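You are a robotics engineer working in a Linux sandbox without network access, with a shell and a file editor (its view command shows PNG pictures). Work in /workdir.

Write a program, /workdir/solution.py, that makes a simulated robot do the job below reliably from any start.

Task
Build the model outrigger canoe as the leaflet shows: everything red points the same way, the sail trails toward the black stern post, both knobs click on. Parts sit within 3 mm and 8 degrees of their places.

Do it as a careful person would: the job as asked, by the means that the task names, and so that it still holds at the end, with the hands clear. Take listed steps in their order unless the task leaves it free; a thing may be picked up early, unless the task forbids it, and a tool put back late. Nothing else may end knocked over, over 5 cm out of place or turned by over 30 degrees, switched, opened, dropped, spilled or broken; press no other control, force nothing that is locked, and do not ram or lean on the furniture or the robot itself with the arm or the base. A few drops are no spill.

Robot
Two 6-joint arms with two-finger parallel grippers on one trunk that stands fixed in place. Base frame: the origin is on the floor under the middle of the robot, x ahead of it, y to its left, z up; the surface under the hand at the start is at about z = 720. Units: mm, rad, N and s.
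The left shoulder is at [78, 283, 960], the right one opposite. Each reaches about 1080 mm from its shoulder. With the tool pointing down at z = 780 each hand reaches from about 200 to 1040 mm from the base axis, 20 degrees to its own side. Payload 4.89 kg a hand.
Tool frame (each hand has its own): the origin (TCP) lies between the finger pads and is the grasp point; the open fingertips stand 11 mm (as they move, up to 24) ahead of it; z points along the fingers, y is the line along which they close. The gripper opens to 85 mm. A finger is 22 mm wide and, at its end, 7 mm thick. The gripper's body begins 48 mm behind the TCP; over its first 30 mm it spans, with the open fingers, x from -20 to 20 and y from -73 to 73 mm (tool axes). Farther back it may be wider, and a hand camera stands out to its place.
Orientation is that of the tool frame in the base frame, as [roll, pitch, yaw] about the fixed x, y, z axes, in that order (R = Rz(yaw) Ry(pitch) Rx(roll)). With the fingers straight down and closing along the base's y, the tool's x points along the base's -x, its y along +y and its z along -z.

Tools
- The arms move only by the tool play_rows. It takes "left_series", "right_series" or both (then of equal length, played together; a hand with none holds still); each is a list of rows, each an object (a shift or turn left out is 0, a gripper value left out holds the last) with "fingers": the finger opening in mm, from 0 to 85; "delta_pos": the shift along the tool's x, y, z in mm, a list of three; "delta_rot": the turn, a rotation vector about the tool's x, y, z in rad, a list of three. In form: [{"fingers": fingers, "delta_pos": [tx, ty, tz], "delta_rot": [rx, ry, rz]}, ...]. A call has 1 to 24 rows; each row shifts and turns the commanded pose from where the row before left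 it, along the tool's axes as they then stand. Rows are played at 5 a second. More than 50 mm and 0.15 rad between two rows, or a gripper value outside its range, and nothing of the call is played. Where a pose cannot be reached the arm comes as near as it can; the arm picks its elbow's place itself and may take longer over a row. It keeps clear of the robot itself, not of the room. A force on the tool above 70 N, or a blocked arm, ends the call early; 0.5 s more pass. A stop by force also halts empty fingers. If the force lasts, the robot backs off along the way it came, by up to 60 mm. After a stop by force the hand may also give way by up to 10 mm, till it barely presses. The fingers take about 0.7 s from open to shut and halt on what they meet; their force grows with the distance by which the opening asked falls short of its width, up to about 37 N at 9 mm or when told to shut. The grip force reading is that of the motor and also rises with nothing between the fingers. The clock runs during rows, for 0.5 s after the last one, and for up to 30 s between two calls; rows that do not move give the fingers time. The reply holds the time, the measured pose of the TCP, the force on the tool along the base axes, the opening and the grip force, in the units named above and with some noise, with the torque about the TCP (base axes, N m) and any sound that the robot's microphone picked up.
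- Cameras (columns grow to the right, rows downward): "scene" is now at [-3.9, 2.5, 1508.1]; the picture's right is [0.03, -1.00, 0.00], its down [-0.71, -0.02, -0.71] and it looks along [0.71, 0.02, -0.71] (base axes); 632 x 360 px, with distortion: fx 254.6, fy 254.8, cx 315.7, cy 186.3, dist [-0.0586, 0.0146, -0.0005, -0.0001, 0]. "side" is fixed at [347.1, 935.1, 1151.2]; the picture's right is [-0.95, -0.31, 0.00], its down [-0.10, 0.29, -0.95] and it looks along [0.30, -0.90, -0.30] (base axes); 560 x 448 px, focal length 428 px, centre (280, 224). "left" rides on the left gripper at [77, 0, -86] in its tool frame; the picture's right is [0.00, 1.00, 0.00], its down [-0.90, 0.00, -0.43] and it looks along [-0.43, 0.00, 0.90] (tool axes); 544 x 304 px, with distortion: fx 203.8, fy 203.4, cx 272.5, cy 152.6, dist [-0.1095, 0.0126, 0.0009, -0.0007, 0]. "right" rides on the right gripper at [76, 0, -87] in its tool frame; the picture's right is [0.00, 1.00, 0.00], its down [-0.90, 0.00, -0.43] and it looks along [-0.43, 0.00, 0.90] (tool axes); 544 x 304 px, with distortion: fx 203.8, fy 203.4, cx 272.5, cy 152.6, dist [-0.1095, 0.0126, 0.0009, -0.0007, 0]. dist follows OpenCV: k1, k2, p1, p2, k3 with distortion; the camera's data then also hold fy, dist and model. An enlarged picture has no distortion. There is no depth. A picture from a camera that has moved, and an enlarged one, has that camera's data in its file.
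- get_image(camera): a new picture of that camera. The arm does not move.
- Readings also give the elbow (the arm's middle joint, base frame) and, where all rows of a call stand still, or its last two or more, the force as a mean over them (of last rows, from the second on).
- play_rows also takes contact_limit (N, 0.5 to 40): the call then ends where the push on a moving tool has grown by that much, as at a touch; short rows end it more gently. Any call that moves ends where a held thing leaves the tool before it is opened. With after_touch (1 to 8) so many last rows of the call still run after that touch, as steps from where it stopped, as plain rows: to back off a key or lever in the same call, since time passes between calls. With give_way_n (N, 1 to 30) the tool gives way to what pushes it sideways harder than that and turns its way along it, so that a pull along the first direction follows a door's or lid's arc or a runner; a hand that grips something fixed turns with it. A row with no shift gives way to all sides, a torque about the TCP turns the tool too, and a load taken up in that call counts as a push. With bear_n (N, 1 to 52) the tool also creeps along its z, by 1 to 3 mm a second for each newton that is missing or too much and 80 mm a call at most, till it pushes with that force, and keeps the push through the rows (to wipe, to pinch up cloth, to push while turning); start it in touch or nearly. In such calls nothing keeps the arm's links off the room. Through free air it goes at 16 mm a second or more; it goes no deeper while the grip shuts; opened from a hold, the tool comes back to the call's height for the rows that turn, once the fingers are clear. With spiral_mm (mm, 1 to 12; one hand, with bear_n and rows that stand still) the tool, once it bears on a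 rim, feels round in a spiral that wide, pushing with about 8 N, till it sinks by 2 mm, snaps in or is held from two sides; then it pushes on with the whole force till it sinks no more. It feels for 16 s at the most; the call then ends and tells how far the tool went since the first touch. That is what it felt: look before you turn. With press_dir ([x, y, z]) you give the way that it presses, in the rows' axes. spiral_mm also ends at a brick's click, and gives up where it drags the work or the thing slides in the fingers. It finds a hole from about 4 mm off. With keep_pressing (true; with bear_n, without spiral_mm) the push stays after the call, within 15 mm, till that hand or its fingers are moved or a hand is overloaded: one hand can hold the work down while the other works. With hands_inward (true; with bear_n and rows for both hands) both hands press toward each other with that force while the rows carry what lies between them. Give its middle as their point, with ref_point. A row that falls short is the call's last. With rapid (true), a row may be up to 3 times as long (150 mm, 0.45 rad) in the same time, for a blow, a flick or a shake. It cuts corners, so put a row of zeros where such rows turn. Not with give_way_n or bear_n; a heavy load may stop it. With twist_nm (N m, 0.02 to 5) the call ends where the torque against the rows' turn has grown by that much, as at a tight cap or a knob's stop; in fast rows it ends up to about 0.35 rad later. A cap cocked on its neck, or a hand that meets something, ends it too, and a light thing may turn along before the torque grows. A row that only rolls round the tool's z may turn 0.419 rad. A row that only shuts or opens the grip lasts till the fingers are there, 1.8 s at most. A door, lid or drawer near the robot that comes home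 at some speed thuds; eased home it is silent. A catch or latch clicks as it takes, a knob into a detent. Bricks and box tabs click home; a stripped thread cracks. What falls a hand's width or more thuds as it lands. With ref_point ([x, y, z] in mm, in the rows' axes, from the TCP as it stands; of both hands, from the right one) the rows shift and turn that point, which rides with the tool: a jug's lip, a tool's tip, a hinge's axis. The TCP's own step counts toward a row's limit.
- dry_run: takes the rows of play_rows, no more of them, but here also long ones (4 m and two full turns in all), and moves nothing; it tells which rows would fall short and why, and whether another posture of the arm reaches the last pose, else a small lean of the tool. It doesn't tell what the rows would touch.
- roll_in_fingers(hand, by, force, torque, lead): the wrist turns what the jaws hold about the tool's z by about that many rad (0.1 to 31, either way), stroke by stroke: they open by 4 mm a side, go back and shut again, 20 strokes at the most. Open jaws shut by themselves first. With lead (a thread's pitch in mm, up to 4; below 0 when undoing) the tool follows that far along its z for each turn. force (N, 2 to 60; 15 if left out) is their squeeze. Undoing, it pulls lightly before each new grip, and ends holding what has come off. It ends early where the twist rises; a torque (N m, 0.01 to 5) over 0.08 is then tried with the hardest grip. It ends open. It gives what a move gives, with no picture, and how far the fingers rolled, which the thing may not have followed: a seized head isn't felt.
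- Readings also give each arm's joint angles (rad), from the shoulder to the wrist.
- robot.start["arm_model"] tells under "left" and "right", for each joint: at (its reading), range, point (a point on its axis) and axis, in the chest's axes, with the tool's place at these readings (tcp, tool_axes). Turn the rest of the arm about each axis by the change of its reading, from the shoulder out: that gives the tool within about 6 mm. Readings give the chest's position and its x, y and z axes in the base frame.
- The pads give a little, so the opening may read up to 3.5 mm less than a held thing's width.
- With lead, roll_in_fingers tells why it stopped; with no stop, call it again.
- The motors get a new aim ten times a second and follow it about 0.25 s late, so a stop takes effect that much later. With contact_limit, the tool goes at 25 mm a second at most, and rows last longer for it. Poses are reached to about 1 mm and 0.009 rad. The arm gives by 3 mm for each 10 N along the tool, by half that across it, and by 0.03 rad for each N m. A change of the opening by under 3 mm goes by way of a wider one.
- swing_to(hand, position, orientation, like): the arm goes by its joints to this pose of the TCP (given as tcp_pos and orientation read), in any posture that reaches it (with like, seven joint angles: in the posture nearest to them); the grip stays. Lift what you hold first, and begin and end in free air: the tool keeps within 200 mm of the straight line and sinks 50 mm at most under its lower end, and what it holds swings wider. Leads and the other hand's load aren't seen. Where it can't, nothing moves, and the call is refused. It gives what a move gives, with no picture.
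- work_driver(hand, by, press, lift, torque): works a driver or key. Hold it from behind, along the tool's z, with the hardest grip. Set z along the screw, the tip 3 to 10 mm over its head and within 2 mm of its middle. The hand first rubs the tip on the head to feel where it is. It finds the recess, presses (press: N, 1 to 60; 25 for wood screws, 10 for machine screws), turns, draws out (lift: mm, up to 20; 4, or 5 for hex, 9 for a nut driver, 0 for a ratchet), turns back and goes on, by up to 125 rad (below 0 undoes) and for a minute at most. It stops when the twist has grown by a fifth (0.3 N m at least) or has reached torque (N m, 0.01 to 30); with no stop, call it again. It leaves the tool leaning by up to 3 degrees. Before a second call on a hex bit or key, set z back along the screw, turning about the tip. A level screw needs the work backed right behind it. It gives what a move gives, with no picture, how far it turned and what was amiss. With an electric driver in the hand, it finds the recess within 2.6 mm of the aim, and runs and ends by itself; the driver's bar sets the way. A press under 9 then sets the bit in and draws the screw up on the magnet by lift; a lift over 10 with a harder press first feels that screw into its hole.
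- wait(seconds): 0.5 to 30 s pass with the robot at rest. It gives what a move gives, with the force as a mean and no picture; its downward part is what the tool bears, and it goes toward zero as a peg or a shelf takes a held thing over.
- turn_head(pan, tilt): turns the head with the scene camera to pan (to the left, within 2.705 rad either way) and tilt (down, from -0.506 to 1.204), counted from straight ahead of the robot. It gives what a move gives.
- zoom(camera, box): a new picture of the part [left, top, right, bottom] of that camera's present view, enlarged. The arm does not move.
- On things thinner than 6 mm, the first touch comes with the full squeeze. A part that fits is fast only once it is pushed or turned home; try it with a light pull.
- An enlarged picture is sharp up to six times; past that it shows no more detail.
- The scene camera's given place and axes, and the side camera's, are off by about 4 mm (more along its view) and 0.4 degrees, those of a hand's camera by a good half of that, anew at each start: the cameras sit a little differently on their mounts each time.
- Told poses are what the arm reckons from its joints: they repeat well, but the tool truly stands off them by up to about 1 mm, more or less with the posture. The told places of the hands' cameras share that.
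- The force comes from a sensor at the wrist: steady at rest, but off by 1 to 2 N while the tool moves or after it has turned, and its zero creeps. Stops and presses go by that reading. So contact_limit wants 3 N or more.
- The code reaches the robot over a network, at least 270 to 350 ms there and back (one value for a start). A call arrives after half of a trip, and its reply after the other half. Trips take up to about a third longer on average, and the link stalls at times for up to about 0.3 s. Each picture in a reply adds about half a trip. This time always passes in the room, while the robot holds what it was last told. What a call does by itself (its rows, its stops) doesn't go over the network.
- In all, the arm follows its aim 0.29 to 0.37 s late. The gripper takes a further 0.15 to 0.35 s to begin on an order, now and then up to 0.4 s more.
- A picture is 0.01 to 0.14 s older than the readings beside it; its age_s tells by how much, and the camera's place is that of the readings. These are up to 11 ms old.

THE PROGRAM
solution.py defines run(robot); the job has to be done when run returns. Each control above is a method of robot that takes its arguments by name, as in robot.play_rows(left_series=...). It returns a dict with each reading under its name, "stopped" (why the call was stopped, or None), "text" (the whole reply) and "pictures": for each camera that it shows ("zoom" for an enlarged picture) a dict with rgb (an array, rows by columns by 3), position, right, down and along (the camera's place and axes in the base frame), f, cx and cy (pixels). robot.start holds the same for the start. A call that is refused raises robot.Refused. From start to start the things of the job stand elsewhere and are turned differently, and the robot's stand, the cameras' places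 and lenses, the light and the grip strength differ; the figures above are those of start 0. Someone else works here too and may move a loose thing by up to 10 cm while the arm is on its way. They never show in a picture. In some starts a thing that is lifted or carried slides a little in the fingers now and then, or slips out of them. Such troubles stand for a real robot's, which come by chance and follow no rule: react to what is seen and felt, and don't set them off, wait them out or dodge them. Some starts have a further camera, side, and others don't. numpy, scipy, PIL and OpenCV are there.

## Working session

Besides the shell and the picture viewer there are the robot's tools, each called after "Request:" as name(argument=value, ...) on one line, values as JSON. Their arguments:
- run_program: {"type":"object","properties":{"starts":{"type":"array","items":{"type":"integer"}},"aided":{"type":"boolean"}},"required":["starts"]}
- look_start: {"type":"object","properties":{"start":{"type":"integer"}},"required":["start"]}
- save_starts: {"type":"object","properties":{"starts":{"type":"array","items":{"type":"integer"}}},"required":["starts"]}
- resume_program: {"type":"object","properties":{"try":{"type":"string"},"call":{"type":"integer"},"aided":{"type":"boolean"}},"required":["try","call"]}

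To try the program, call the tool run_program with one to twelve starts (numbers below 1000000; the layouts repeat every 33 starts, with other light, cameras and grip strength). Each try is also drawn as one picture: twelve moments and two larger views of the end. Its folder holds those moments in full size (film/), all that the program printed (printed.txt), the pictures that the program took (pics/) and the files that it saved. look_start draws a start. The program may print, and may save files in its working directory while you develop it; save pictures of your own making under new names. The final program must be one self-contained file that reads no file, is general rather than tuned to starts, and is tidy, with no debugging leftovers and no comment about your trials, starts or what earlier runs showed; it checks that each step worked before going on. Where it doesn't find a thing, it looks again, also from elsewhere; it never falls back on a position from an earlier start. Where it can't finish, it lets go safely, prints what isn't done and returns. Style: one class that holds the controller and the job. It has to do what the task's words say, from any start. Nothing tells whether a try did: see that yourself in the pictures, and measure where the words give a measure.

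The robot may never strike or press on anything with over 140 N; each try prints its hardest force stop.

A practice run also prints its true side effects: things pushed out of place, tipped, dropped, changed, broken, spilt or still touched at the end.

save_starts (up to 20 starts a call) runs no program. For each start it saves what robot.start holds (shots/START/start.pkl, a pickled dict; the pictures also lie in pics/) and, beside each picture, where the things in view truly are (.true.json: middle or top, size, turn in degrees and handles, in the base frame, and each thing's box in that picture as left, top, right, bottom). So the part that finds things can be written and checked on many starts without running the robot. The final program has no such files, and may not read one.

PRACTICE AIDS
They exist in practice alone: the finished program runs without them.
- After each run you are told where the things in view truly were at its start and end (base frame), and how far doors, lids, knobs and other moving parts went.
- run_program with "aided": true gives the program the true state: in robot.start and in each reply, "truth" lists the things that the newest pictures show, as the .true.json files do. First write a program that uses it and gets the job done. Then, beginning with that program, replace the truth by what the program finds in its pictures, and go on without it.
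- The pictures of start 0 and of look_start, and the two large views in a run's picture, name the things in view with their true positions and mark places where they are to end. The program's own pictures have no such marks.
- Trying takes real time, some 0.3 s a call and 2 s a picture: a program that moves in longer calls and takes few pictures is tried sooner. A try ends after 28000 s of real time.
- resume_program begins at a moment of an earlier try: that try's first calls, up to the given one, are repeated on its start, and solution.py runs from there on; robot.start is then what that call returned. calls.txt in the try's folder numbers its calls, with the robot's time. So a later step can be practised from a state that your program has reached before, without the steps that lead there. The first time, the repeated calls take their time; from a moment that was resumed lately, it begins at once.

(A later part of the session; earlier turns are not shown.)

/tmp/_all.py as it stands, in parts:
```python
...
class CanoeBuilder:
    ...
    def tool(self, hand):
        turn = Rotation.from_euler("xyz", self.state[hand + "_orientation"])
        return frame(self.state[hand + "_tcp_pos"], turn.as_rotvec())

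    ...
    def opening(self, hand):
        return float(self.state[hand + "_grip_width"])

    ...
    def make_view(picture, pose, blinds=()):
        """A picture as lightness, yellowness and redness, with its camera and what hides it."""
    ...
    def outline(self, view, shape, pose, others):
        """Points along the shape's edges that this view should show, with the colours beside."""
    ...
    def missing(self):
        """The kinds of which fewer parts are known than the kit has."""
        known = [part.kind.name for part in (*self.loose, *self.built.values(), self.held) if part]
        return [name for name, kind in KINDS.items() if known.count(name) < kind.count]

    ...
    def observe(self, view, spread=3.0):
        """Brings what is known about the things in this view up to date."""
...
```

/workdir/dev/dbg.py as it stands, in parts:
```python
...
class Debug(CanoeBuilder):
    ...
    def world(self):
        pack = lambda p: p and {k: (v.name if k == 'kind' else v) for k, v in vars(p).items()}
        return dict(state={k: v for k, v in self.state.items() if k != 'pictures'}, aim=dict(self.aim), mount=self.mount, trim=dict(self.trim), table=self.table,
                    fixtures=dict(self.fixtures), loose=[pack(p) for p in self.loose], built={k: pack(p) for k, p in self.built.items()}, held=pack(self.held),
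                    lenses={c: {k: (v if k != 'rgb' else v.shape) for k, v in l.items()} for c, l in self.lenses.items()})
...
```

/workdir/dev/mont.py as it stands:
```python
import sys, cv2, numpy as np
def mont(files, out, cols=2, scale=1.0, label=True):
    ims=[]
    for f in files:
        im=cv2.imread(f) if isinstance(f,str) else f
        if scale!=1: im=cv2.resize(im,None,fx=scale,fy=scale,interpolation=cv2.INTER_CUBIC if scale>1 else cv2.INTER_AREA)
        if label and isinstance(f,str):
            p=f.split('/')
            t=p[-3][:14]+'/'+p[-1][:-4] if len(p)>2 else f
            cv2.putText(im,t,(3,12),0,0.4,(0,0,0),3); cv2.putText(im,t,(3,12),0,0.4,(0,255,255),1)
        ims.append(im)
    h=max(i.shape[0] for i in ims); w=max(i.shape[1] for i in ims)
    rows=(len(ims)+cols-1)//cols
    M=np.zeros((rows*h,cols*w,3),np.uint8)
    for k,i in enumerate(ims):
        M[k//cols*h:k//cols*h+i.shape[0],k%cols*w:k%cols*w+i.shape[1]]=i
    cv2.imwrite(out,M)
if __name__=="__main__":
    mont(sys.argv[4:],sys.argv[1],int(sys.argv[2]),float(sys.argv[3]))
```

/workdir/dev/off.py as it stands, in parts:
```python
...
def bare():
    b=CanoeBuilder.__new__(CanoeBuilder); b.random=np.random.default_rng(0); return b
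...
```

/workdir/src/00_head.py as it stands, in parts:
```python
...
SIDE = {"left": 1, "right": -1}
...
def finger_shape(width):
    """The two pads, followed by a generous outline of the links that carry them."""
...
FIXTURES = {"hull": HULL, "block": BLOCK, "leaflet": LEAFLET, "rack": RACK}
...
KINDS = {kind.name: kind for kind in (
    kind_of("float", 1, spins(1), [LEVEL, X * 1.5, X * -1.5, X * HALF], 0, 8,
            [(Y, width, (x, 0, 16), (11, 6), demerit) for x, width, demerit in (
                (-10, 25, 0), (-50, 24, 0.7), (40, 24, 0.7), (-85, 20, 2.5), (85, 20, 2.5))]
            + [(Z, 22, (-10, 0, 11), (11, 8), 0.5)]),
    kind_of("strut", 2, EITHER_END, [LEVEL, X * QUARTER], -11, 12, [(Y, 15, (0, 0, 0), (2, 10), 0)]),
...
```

```bash
cd /workdir; for s in 0 1 3 14; do echo == $s; grep -n "^\[\|trim\|stopped\|TEXT" runs/008_start$s/log.txt; tail -n 22 runs/008_start$s/log.txt | awk '/^\[/{buf=""} {buf=buf"\n"$0} END{print buf}'; done
```

```text
== 0
1:[11] t=8 cpu=102 survey missing ['strut']
19:trim left [0.7 4.3 0.1] [0.1 0.1 0.2]
20:trim right [ 1.1 -2.9  3.1] [ 0.1  0.  -0.1]
21:[20] t=66 cpu=103 hull missing ['strut']
39:[68] t=253 cpu=178 search strut missing ['strut', 'mast']

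[68] t=253 cpu=178 search strut missing ['strut', 'mast']
    hull [784.3  69.6 720. ] [ -0.    0.  -89.9] err [-0.7 -0.4  0.3]
    block [744.6 384.4 718.8] [ -0.1  -0.2 -90. ] err [-0.5 -0.6 -1.2]
    rack [ 739.1 -443.9  719.5] [  0.    0.1 -89.8] err None
    leaflet [927.7  81.6 720.3] [ -0.1   0.1 -91.2] err None
    stern post [795.6 363.9 776.8] up [ 0. -0.  1.] b 0.20 err [ 0.6 -6.1 -2.2]
    sail [851.5 386.3 855.8] up [ 0. -0.  1.] b 0.73 err [-3.5 -1.7  0.8]
    strut [682.2 284.  740. ] up [0. 0. 1.] b 0.60 err [-1.8 -5.  -3. ]
    boom [ 928.1 -231.2  723.4] up [ 0. -0.  1.] b 0.70 err [ 0.1  1.8 -1.6]
    seat [ 802.2 -151.5  722.2] up [-0.  0.  1.] b 0.60 err [-1.8  3.5 -1.8]
    knob [863.6 -87.4 729.9] up [-0.  0.  1.] b 0.38 err [-1.4  0.6  1.9]
    float [ 696.  -319.8  731. ] up [-0.  0.  1.] b 0.86 err [-0.   1.2 -0. ]
    knob [ 866.4 -270.6  729.5] up [-0. -0.  1.] b 0.72 err [-0.6  1.4  1.5]
    prow board [470.7 249.3 726.4] up [ 0.   1.  -0.1] b 0.32 err [-2.3  0.3  0.4]
    boom [ 591.9 -213.4  723.8] up [0.1 0.  1. ] b 0.86 err [-0.1  1.6 -1.2]
== 1
1:[11] t=8 cpu=143 survey missing ['knob']
21:trim left [-0.6 -2.7  0.6] [0.1 0.1 0.1]
22:trim right [-1.7  0.5 -4.5] [-0.   0.   0.1]
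23:[20] t=66 cpu=144 hull missing ['knob']
43:[26] t=112 cpu=203 search knob missing []

[26] t=112 cpu=203 search knob missing []
    hull [786.1  69.5 720.7] [ -0.   0. -90.] err [ 1.2 -0.5  1. ]
    block [764.2 361.4 720.6] [ -0.    0.  -80.8] err [-0.8  0.4  0.6]
    rack [ 739.4 -439.4  721.1] [ -0.1   0.  -89.5] err None
    leaflet [932.5  80.1 721. ] [ -0.1   0.  -88.9] err None
    mast [702.7 350.8 778.4] up [-0. -0.  1.] b 0.21 err [-2.3 -1.2  1.4]
    stern post [814.6 353.7 779.3] up [-0.  0.  1.] b 0.62 err [-1.4 -0.3  0.3]
    sail [872.1 381.5 856.7] up [ 0. -0.  1.] b 0.78 err [-0.9 -0.5  1.7]
    seat [ 749.2 -180.3  724.7] up [-0.  0.  1.] b 0.21 err [-0.8 -4.3  0.7]
    seat [1137.6 -296.5  735.4] up [-1.  0. -0.] b 0.51 err [ 387.6 -120.5   11.4]
    seat [1163.3 -164.5  725.4] up [-0.1  0.   1. ] b 0.55 err [413.3  11.5   1.4]
    knob [ 814.8 -204.6  729.4] up [0. 0. 1.] b 0.91 err [-1.2  1.4  1.4]
    strut [885.3 121.2 742.8] up [ 0.  -0.1  1. ] b 0.71 err [274.3 167.2  -0.2]
    float [ 928.5 -306.5  731.7] up [0. 0. 1.] b 0.77 err [-2.5  3.5  0.7]
    boom [ 638.5 -284.6  725.7] up [0. 0. 1.] b 0.69 err [-0.5  1.4  0.7]
    prow board [533.8 314.5 726.9] up [-0.  1.  0.] b 0.74 err [-0.2 -1.5  0.9]
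    boom [ 625.7 -165.1  725.3] up [0. 0. 1.] b 0.51 err [ 0.7 -0.1  0.3]
    strut [610.9 -46.6 742.6] up [-0. -0.  1.] b 0.58 err [-0.1 -0.6 -0.4]
    knob [870.4 -22.4 729.2] up [ 0. -0.  1.] b 0.72 err [ 0.4 -0.4  1.2]
    seat [866.5 116.  735.8] up [-1.  0. -0.] b 0.24 err [116.5 292.   11.8]
== 3
1:[11] t=7 cpu=77 survey missing ['strut', 'knob']
17:trim left [-1.4 -2.5 -0.2] [ 0.1 -0.3  0.1]
18:trim right [0.6 1.  4.5] [ 0.   0.1 -0.1]
19:[20] t=65 cpu=77 hull missing ['strut', 'knob']
35:[22] t=70 cpu=89 search strut missing []
52:[22] t=70 cpu=89 search knob missing []

[22] t=70 cpu=89 search knob missing []
    hull [836.5  21.3 720.6] [  0.   -0.  -90.2] err None
    block [798.4 337.4 721. ] [ -0.1   0.  -90.2] err [3.5 2.5 1. ]
    rack [ 787.  -497.2  721.2] [ -0.1  -0.1 -90. ] err None
    leaflet [987.3  50.7 720.6] [  0.   -0.  -92.8] err None
    mast [732.7 338.5 778.3] up [ 0. -0.  1.] b 0.51 err [-2.3  3.5  1.3]
    stern post [844.4 323.1 779.3] up [-0.  0.  1.] b 0.63 err [-0.6  3.1  0.3]
    sail [906.4 341.6 857. ] up [ 0. -0.  1.] b 0.82 err [1.4 3.6 2. ]
    float [1045.6 -344.4  730.9] up [-0. -0.  1.] b 0.76 err [-0.4 -1.4 -0.1]
    seat [ 856.6 -234.7  725. ] up [-0. -0.  1.] b 0.75 err [-1.4 -0.7  1. ]
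    boom [ 753.6 -310.1  725.6] up [0. 0. 1.] b 0.65 err [-1.4 -1.1  0.6]
    knob [ 860.3 -310.5  729.3] up [ 0. -0.  1.] b 0.93 err [-0.7 -1.5  1.3]
    prow board [545.3 245.7 727.2] up [0. 1. 0.] b 0.73 err [-1.7  4.7  1.2]
    strut [624.1  63.7 743.4] up [-0.  0.  1.] b 0.77 err [-0.9  2.7  0.4]
    boom [ 595.6 -180.6  725.4] up [-0.2  0.   1. ] b 0.78 err [-1.4 -0.6  0.4]
    strut [1007.   301.9  743.1] up [-0.  0.  1.] b 0.68 err [1.  1.9 0.1]
    knob [1011.6  514.5  730.1] up [-0.  1. -0.] b 0.17 err [ 97.6 643.5   2.1]
== 14
1:[11] t=8 cpu=68 survey missing ['prow board']
20:trim left [ 0.1  1.1 -1.1] [ 0.  -0.  -0.2]
21:trim right [ 0.2  1.1 -2. ] [-0.  -0.1  0.2]
22:[20] t=65 cpu=69 hull missing ['prow board']
41:[22] t=70 cpu=100 search prow board missing []

    hull [835.9  20.4 721.8] [  0.   -0.  -89.9] err [0.9 0.4 2. ]
    block [692.6 362.  722.7] [  0.   -0.  -89.9] err [-3.4  3.   2.7]
    rack [ 788.4 -498.3  722.4] [ -0.1  -0.1 -89.7] err None
    leaflet [994.3  48.4 721.8] [  0.   -0.  -91.4] err None
    mast [634.1 362.8 779.4] up [ 0. -0.  1.] b 0.79 err [-1.9  3.8  2.4]
    stern post [744.3 347.5 780.2] up [0. 0. 1.] b 0.59 err [-1.7  3.5  1.2]
    sail [806.4 366.5 858.1] up [ 0. -0.  1.] b 0.82 err [0.4 4.5 3.1]
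    boom [ 812.8 -210.2  726.7] up [-0.  0.  1.] b 0.47 err [-0.2 -1.2  1.7]
    seat [1041.7 -283.9  726.3] up [0. 0. 1.] b 0.77 err [ 0.7 -0.9  2.3]
    seat [1194.6 -352.6  736.9] up [-1.  0. -0.] b 0.49 err [153.6 -69.6  12.9]
    seat [1194.1 -195.9  736.8] up [-1.  0.  0.] b 0.41 err [153.1  87.1  12.8]
    seat [1192.9  333.1  736.9] up [-1.  -0.1  0. ] b 0.34 err [151.9 616.1  12.9]
    float [ 747.6 -356.2  732.5] up [ 0. -0.  1.] b 0.79 err [-0.4 -3.2  1.5]
    boom [ 869.3 -271.9  726.8] up [-0.  0.  1.] b 0.71 err [ 0.3 -1.9  1.8]
    knob [ 976.3 -359.9  730.4] up [ 0. -0.  1.] b 0.91 err [ 1.3 -1.9  2.4]
    strut [590.  272.9 729.1] up [-0.  1.  0.] b 0.47 err [-3.   1.9  2.1]
    strut [655.8 151.7 744.6] up [-0.  0.  1.] b 0.81 err [-2.2  1.7  1.6]
    knob [ 651.6 -426.6  730.5] up [ 0. -0.  1.] b 0.82 err [-1.4 -3.6  2.5]
    prow board [871.5 294.6 735.9] up [-0.4  0.   0.9] b 0.68 err [2.5 0.6 1.9]
    knob [696.2 267.8 730.1] up [ 0. -0.  1.] b 0.31 err [-278.8  625.8    2.1]
    float [1066.7  641.4  734. ] up [-0.   1.   0.1] b 0.15 err [318.7 994.4   3. ]
    knob [727.1 283.4 730.3] up [ 0. -0.  1.] b 0.21 err [-247.9  641.4    2.3]
```

```bash
cd /workdir && cat >> dev/off.py <<'EOF'

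def unpack(p):
    if p is None: return None
    return SimpleNamespace(**{k:(KINDS[v] if k=='kind' else v) for k,v in p.items()})
def restore(w):
    b=bare()
    for k in ('state','aim','mount','trim','table','fixtures'): setattr(b,k,w[k])
    b.loose=[unpack(p) for p in w['loose']]; b.built={k:unpack(p) for k,p in w['built'].items()}; b.held=unpack(w['held'])
    b.lenses={c:{k:(np.zeros(v,np.uint8) if k=='rgb' else v) for k,v in l.items()} for c,l in w['lenses'].items()}
    for k,v in w.get('extra',{}).items(): setattr(b,k,v)
    return b
def load(run,n):
    "-> builder (as before that view was used), view, record"
    run=run if '/' in run else glob.glob(f'/workdir/runs/{run}')[0]
    d=pickle.load(open(f'{run}/v/{n:03d}.pkl','rb')); b=restore(d['world'])
    pic=dict(d['pic'],rgb=cv2.imread(f'{run}/pics/{n+d.get("offset",0):03d}_zoom.png')[:,:,::-1].copy())
    v=b.make_view(pic,d['pose'])
    for hand in SIDE:
        if hand==d['camera'] or norm(b.tool(hand)[:3,3]-d['pose'][:3,3])<300: v.blinds.append((finger_shape(b.opening(hand)),b.tool(hand)))
    return b,v,d
def views(run):
    run=glob.glob(f'/workdir/runs/{run}')[0]
    return [int(os.path.basename(f)[:-4]) for f in sorted(glob.glob(run+'/v/*.pkl'))]
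def show(b,v,scale=1.5,text=None):
    im=cv2.resize((v.level[:,:,::-1]**.8*255).astype(np.uint8),None,fx=scale,fy=scale,interpolation=cv2.INTER_CUBIC)
    for p in [*b.loose,*b.built.values()]:
        px=b.outline(v,p.kind.shape,p.pose,[])[1]; px=np.rint((px+.5)*scale-.5).astype(int)
        if len(px):
            im[px[:,1],px[:,0]]=(0,255,0)
            if p in [q for q in b.loose if q is p]:
                for c,t in (((0,0,0),3),((0,255,255),1)): cv2.putText(im,'%s %.2f'%(p.kind.name[:5],p.belief),tuple(int(a) for a in px.min(0)-(5,3)),0,.36,c,t)
    for n,T in b.fixtures.items():
        px=b.outline(v,FIXTURES[n],T,[])[1]; px=np.rint((px+.5)*scale-.5).astype(int); im[px[:,1],px[:,0]]=(255,128,0)
    if text:
        for c,t in (((0,0,0),3),((255,255,255),1)): cv2.putText(im,text,(2,12),0,.42,c,t)
    return im
EOF
cat > /tmp/a.py <<'EOF'
exec(open('/workdir/dev/off.py').read())
import cProfile,pstats
pr=cProfile.Profile()
b,v,d=load('008_start14',11)
ims=[]
t=time.time(); pr.enable()
for n in range(6,12):
    v=load('008_start14',n)[1]
    if n==6: 
        b.loose=[p for p in load('008_start14',views('008_start14')[7])[0].loose if p.kind.name in('mast','sail','stern post')]
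    b.observe(v); ims.append(show(b,v,1.25,str(n)))
pr.disable(); print(time.time()-t)
pstats.Stats(pr).sort_stats('cumtime').print_stats(14)
mont(ims,'/tmp/m.png',2)
print(views('008_start14'))
EOF
python3 /tmp/a.py | cut -c1-150
```

```text
[ WARN:0@0.725] global loadsave.cpp:275 findDecoder imread_('/workdir/runs/008_start14/pics/014_zoom.png'): can't open/read file: check file path/integrity
Traceback (most recent call last):
  File "/tmp/a.py", line 10, in <module>
    b.loose=[p for p in load('008_start14',views('008_start14')[7])[0].loose if p.kind.name in('mast','sail','stern post')]
                        ~~~~^^^^^^^^^^^^^^^^^^^^^^^^^^^^^^^^^^^^^^^
  File "<string>", line 47, in load
TypeError: 'NoneType' object is not subscriptable
```

View /tmp/m.png

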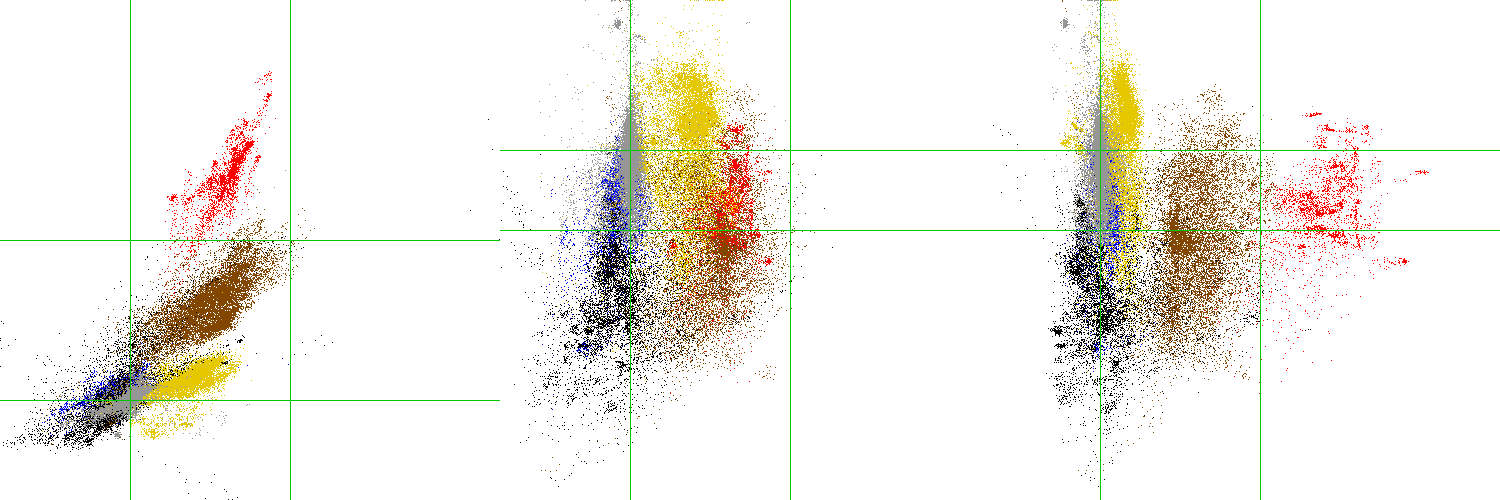

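```bash
cd /workdir && ls runs/008_start14/v runs/008_start14/pics | tr '\n' ' '; cat runs/008_start14/calls.txt | tr '\n' ';'; grep -- "^---" runs/008_start14/texts.txt | cut -c1-40 | tr '\n' ';'; sed -n 1,28p runs/008_start14/texts.txt
```

```text
runs/008_start14/pics: 000_left.json 000_left.png 000_right.json 000_right.png 000_scene.json 000_scene.png 000_side.json 000_side.png 005_scene.json 005_scene.png 006_zoom.json 006_zoom.png 007_zoom.json 007_zoom.png 008_zoom.json 008_zoom.png 010_zoom.json 010_zoom.png 011_zoom.json 011_zoom.png 012_zoom.json 012_zoom.png 013_zoom.json 013_zoom.png 017_zoom.json 017_zoom.png 021_zoom.json 021_zoom.png 025_zoom.json 025_zoom.png 028_zoom.json 028_zoom.png  runs/008_start14/v: 005.pkl 006.pkl 007.pkl 008.pkl 009.pkl 010.pkl 011.pkl 014.pkl 017.pkl 020.pkl 022.pkl 1 2.7 s play_rows;2 6.4 s play_rows;3 7.8 s turn_head;4 8.1 s get_image;5 8.7 s zoom;6 12.9 s zoom;7 13.5 s zoom;8 14.0 s zoom;9 14.6 s zoom;10 15.1 s zoom;11 15.6 s zoom;12 49.2 s play_rows;13 51.1 s play_rows;14 51.5 s zoom;15 55.2 s play_rows;16 56.9 s play_rows;17 57.2 s zoom;18 61.2 s play_rows;19 65.1 s play_rows;20 65.4 s zoom;21 69.9 s play_rows;22 70.3 s zoom;--- 1 play_rows {} ;--- 2 play_rows {} ;--- 3 turn_head {'pan': 0.0, 'tilt': 0.8;--- 4 get_image {'camera': 'scene'} ;--- 5 zoom {'camera': 'scene', 'box': [1;--- 6 zoom {'camera': 'scene', 'box': [1;--- 7 zoom {'camera': 'scene', 'box': [2;--- 8 zoom {'camera': 'scene', 'box': [3;--- 9 zoom {'camera': 'scene', 'box': [1;--- 10 zoom {'camera': 'scene', 'box': [;--- 11 zoom {'camera': 'scene', 'box': [;--- 12 play_rows {} ;--- 13 play_rows {} ;--- 14 zoom {'camera': 'left', 'box': [1;--- 15 play_rows {} ;--- 16 play_rows {} ;--- 17 zoom {'camera': 'right', 'box': [;--- 18 play_rows {} ;--- 19 play_rows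 {} ;--- 20 zoom {'camera': 'left', 'box': [4;--- 21 play_rows {} ;--- 22 zoom {'camera': 'left', 'box': [7;--- 1 play_rows {} 
time_s: 2.7
left_tcp_pos: [499.5, 599.8, 990.3]
left_orientation: [3.14, 0.001, -2.59]
left_contact_force: [0.8, -0.5, 0.7]
left_ft_torque: [0.1, 0.09, 0.0]
left_grip_width: 85.2
left_gripper_force: 0.0
left_joint angles: [-0.674, -0.012, 0.0, 1.984, 1.972, 1.573, -0.122]
left_elbow: [60.0, 411.0, 1385.0]
right_tcp_pos: [597.1, -170.1, 1081.0]
right_orientation: [3.142, 0.0, -3.142]
right_contact_force: [-0.3, 0.0, 0.4]
right_ft_torque: [-0.01, -0.03, -0.02]
right_grip_width: 85.2
right_gripper_force: 0.0
right_joint angles: [0.208, 0.209, 0.0, 1.496, 1.705, 1.571, 0.208]
right_elbow: [144.9, -395.2, 1376.0]
left joints allow a turn about the tool's z of: [2.793, -3.142]
chest position: [-0.1, -0.0, 960.0]
chest axes: [[1.0, 0.0001, 0.0], [-0.0001, 1.0, 0.0], [0.0, 0.0, 1.0]]
head pan, tilt: [0.024, 0.735]
--- 2 play_rows {} 
time_s: 6.4
left_tcp_pos: [499.7, 599.7, 990.3]
left_orientation: [3.14, 0.002, -2.591]
left_contact_force: [0.3, -1.1, 0.5]
left_ft_torque: [0.17, 0.01, -0.01]
```

```bash
cd /workdir && python3 - <<'EOF'
s=open('dev/off.py').read()
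s=s.replace("""cv2.imread(f'{run}/pics/{n+d.get("offset",0):03d}_zoom.png')""","""cv2.imread(sorted(glob.glob(run+'/pics/*_zoom.png'),key=lambda f:int(os.path.basename(f).split('_')[0]))[-len(L):][L.index(n)])""")
s=s.replace("    pic=dict(d['pic'],rgb=","    L=sorted(int(os.path.basename(f)[:-4]) for f in glob.glob(run+'/v/*.pkl'))\n    pic=dict(d['pic'],rgb=")
open('dev/off.py','w').write(s)
EOF
rm /tmp/m.png; python3 /tmp/a.py | cut -c1-150
```

```text
58.95520305633545
         2572725 function calls (2572717 primitive calls) in 58.953 seconds

   Ordered by: cumulative time
   List reduced from 349 to 14 due to restriction <14>

   ncalls  tottime  percall  cumtime  percall filename:lineno(function)
        6    0.002    0.000   58.698    9.783 /tmp/_all.py:939(observe)
        6    0.054    0.009   57.306    9.551 /tmp/_all.py:895(discover)
      255    2.915    0.011   54.123    0.212 /tmp/_all.py:836(propose)
     9705   43.903    0.005   43.903    0.005 {matchTemplate}
      118    0.031    0.000    3.806    0.032 /tmp/_all.py:861(check)
      136    0.088    0.001    3.261    0.024 /tmp/_all.py:730(fit)
     9726    0.471    0.000    2.620    0.000 /tmp/_all.py:826(paint)
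   158836    2.272    0.000    2.272    0.000 {method 'reduce' of 'numpy.ufunc' objects}
      555    0.586    0.001    1.889    0.003 /tmp/_all.py:627(trace)
      233    0.104    0.000    1.739    0.007 /tmp/_all.py:675(edge_evidence)
      319    0.088    0.000    1.373    0.004 /tmp/_all.py:648(outline)
       97    0.907    0.009    1.330    0.014 /tmp/_all.py:711(best_shift)
     9738    0.138    0.000    1.255    0.000 /tmp/_all.py:623(on_level)
    86326    1.086    0.000    1.086    0.000 /tmp/_all.py:613(project)


[5, 6, 7, 8, 9, 10, 11, 14, 17, 20, 22]
```

View /tmp/m.png

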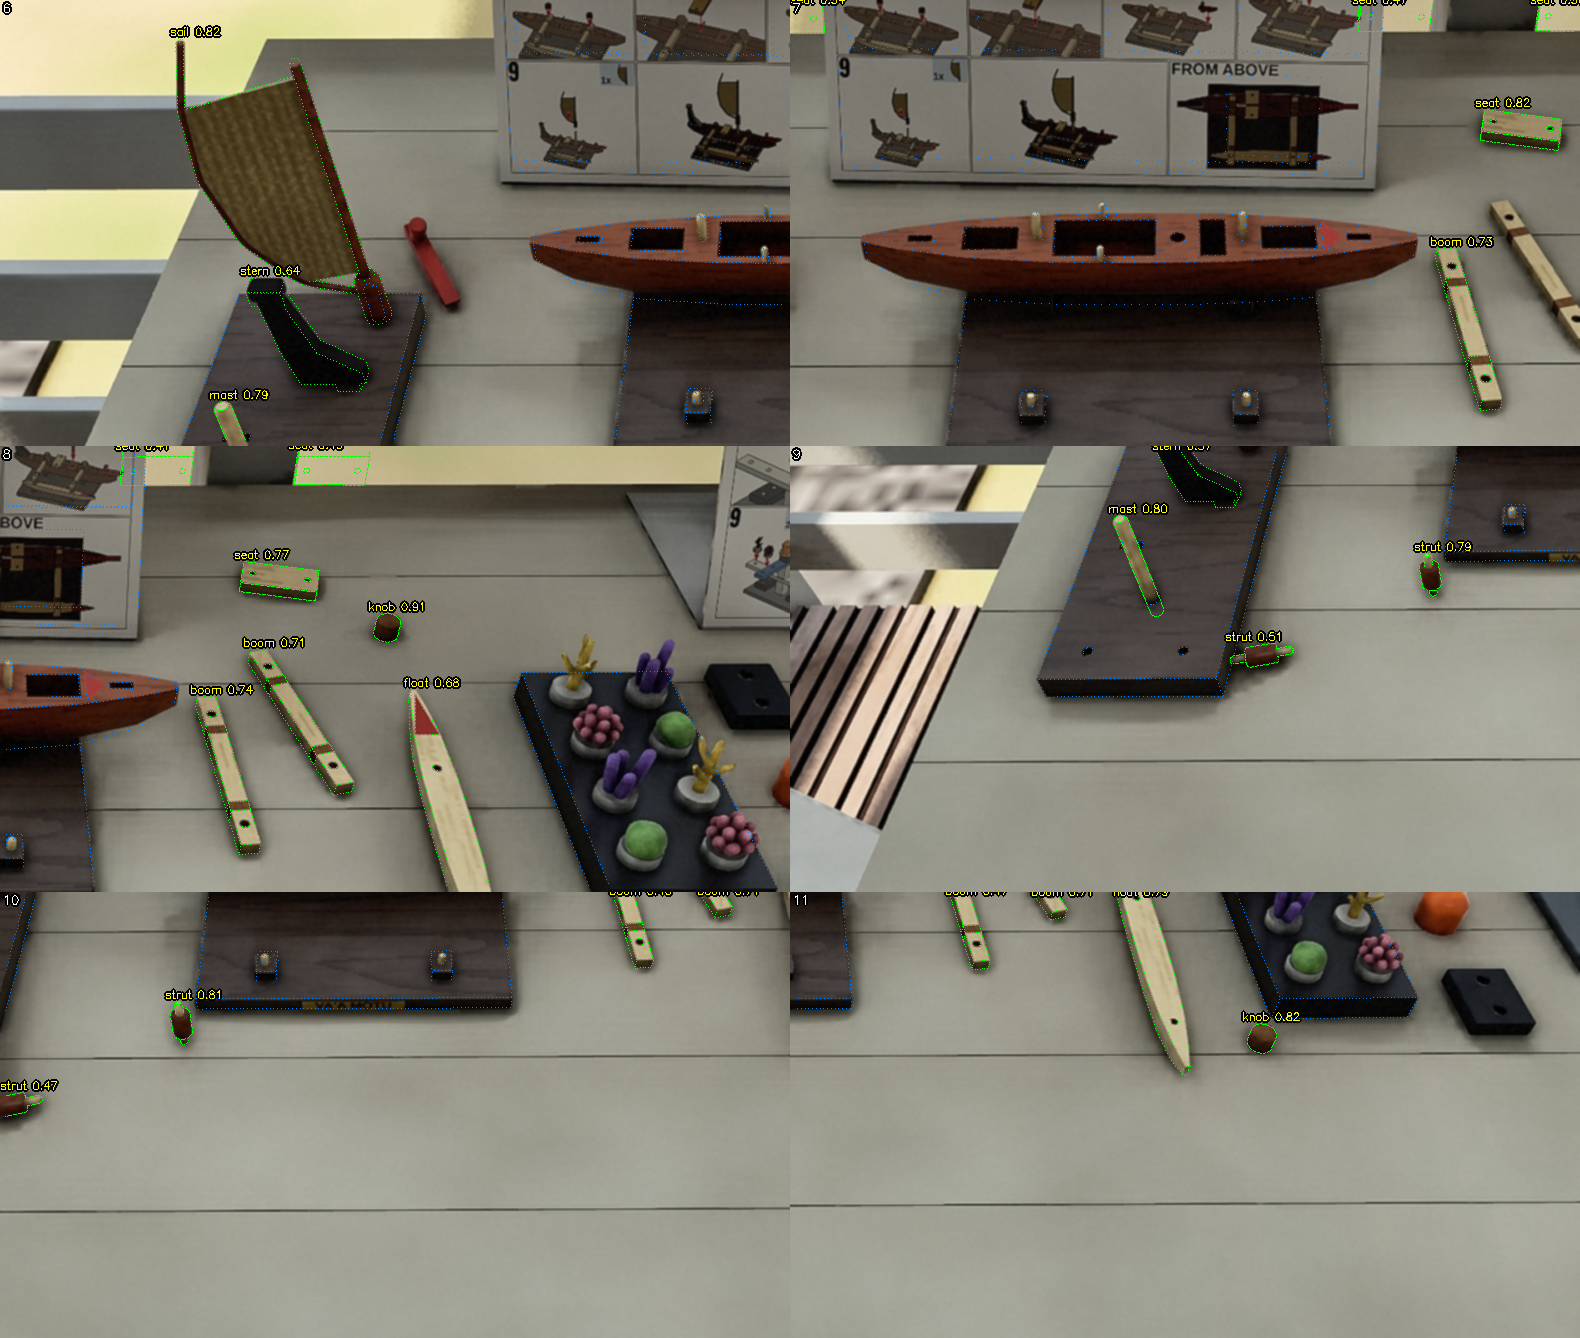

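```bash
cd /workdir && cat > /tmp/a.py <<'EOF'
exec(open('/workdir/dev/off.py').read())
L=views('008_start0'); print(L); ims=[]
for n,m in zip(L[10:26],L[11:]):
    b,v,d=load('008_start0',n); b2=load('008_start0',m)[0]
    ims.append(show(b2,v,0.72,str(n)+' '+str(b2.missing())))
mont(ims,'/tmp/m.png',4)
EOF
python3 /tmp/a.py | cut -c1-150
```

```text
[5, 6, 7, 8, 9, 10, 11, 14, 17, 20, 22, 24, 26, 28, 31, 33, 36, 38, 40, 43, 46, 49, 51, 54, 56, 59, 62, 65, 68]
```

View /tmp/m.png

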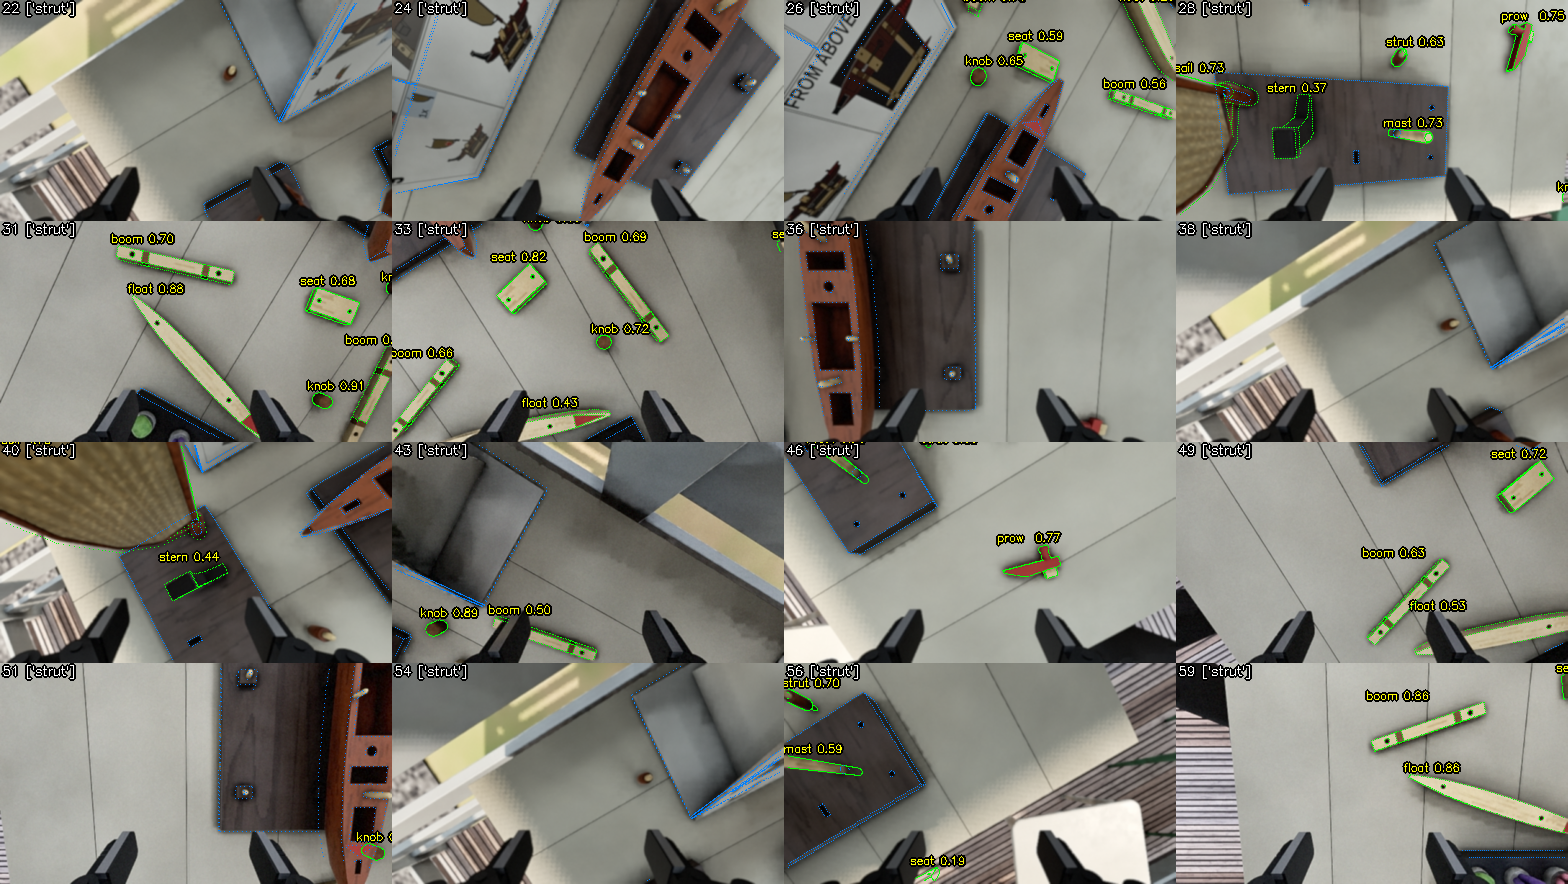

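```bash
cd /workdir && python3 - <<'EOF'
import json,glob,numpy as np
H={}
for s in range(20):
    T=[]
    for f in glob.glob(f'shots/{s}/pics/*.true.json'):
        for t in json.load(open(f))['things']:
            if not any(t['name']==u['name'] and t['centre']==u['centre'] for u in T): T.append(t)
    h=[t for t in T if t['name']=='canoe hull']
    print(s,len(T),h and (h[0]['centre'],h[0]['foot_top_z']), [ (t['name'],t['centre'],t['yaw']) for t in T if t['name'] in('leaflet',)], end=' ')
    if h:
        c=np.array(h[0]['centre'][:2])+(50,0)
        P=np.array([(-(t['centre'][1]-c[1]),t['centre'][0]-c[0]) for t in T if t['name'] in('outrigger float','strut','boom','canoe seat','prow board','boom knob')])
        print(len(P),P.min(0),P.max(0))
    else: print()
EOF
```

```text
0 16 ([735.0, 70.0, 764.0], [720.0, 809.0]) [] 9 [-262. -312.] [391. 238.]
1 16 ([735.0, 70.0, 764.0], [720.0, 809.0]) [] 8 [-246. -251.] [380. 146.]
2 14 ([685.0, 70.0, 764.0], [720.0, 809.0]) [] 9 [-415. -248.] [397. 179.]
3 15 [] [] 
4 13 [] [] 
5 14 ([835.0, -30.0, 764.0], [720.0, 809.0]) [] 9 [-226. -250.] [399. 169.]
6 16 ([735.0, 20.0, 764.0], [720.0, 809.0]) [] 9 [-426. -322.] [422.  83.]
7 16 ([735.0, -30.0, 764.0], [720.0, 809.0]) [] 9 [-435. -262.] [413. 209.]
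8 14 ([735.0, -30.0, 764.0], [720.0, 809.0]) [] 9 [-434. -275.] [381. 149.]
9 14 ([685.0, 20.0, 764.0], [720.0, 809.0]) [] 9 [-399. -242.] [370. 179.]
10 14 ([685.0, -30.0, 764.0], [720.0, 809.0]) [] 9 [-297. -255.] [408. 108.]
11 15 ([735.0, -130.0, 764.0], [720.0, 809.0]) [('leaflet', [1028.0, -145.0, 853.0], -90.0)] 9 [-445. -267.] [368.  85.]
12 14 ([735.0, -30.0, 764.0], [720.0, 809.0]) [] 9 [-429. -250.] [389. 155.]
13 14 ([685.0, -80.0, 764.0], [720.0, 809.0]) [] 9 [-428. -318.] [401. 167.]
14 14 ([785.0, 20.0, 764.0], [720.0, 809.0]) [] 9 [-274. -242.] [443. 206.]
15 15 ([735.0, 70.0, 764.0], [720.0, 809.0]) [('leaflet', [1018.0, 89.0, 853.0], -89.0)] 9 [-354. -212.] [398. 290.]
16 13 ([735.0, -30.0, 764.0], [720.0, 809.0]) [] 8 [-420. -195.] [412. 138.]
17 16 ([685.0, 20.0, 764.0], [720.0, 809.0]) [] 9 [-426. -213.] [414. 100.]
18 14 ([785.0, 20.0, 764.0], [720.0, 809.0]) [] 9 [-407. -283.] [357. 127.]
19 13 [] [] 
```

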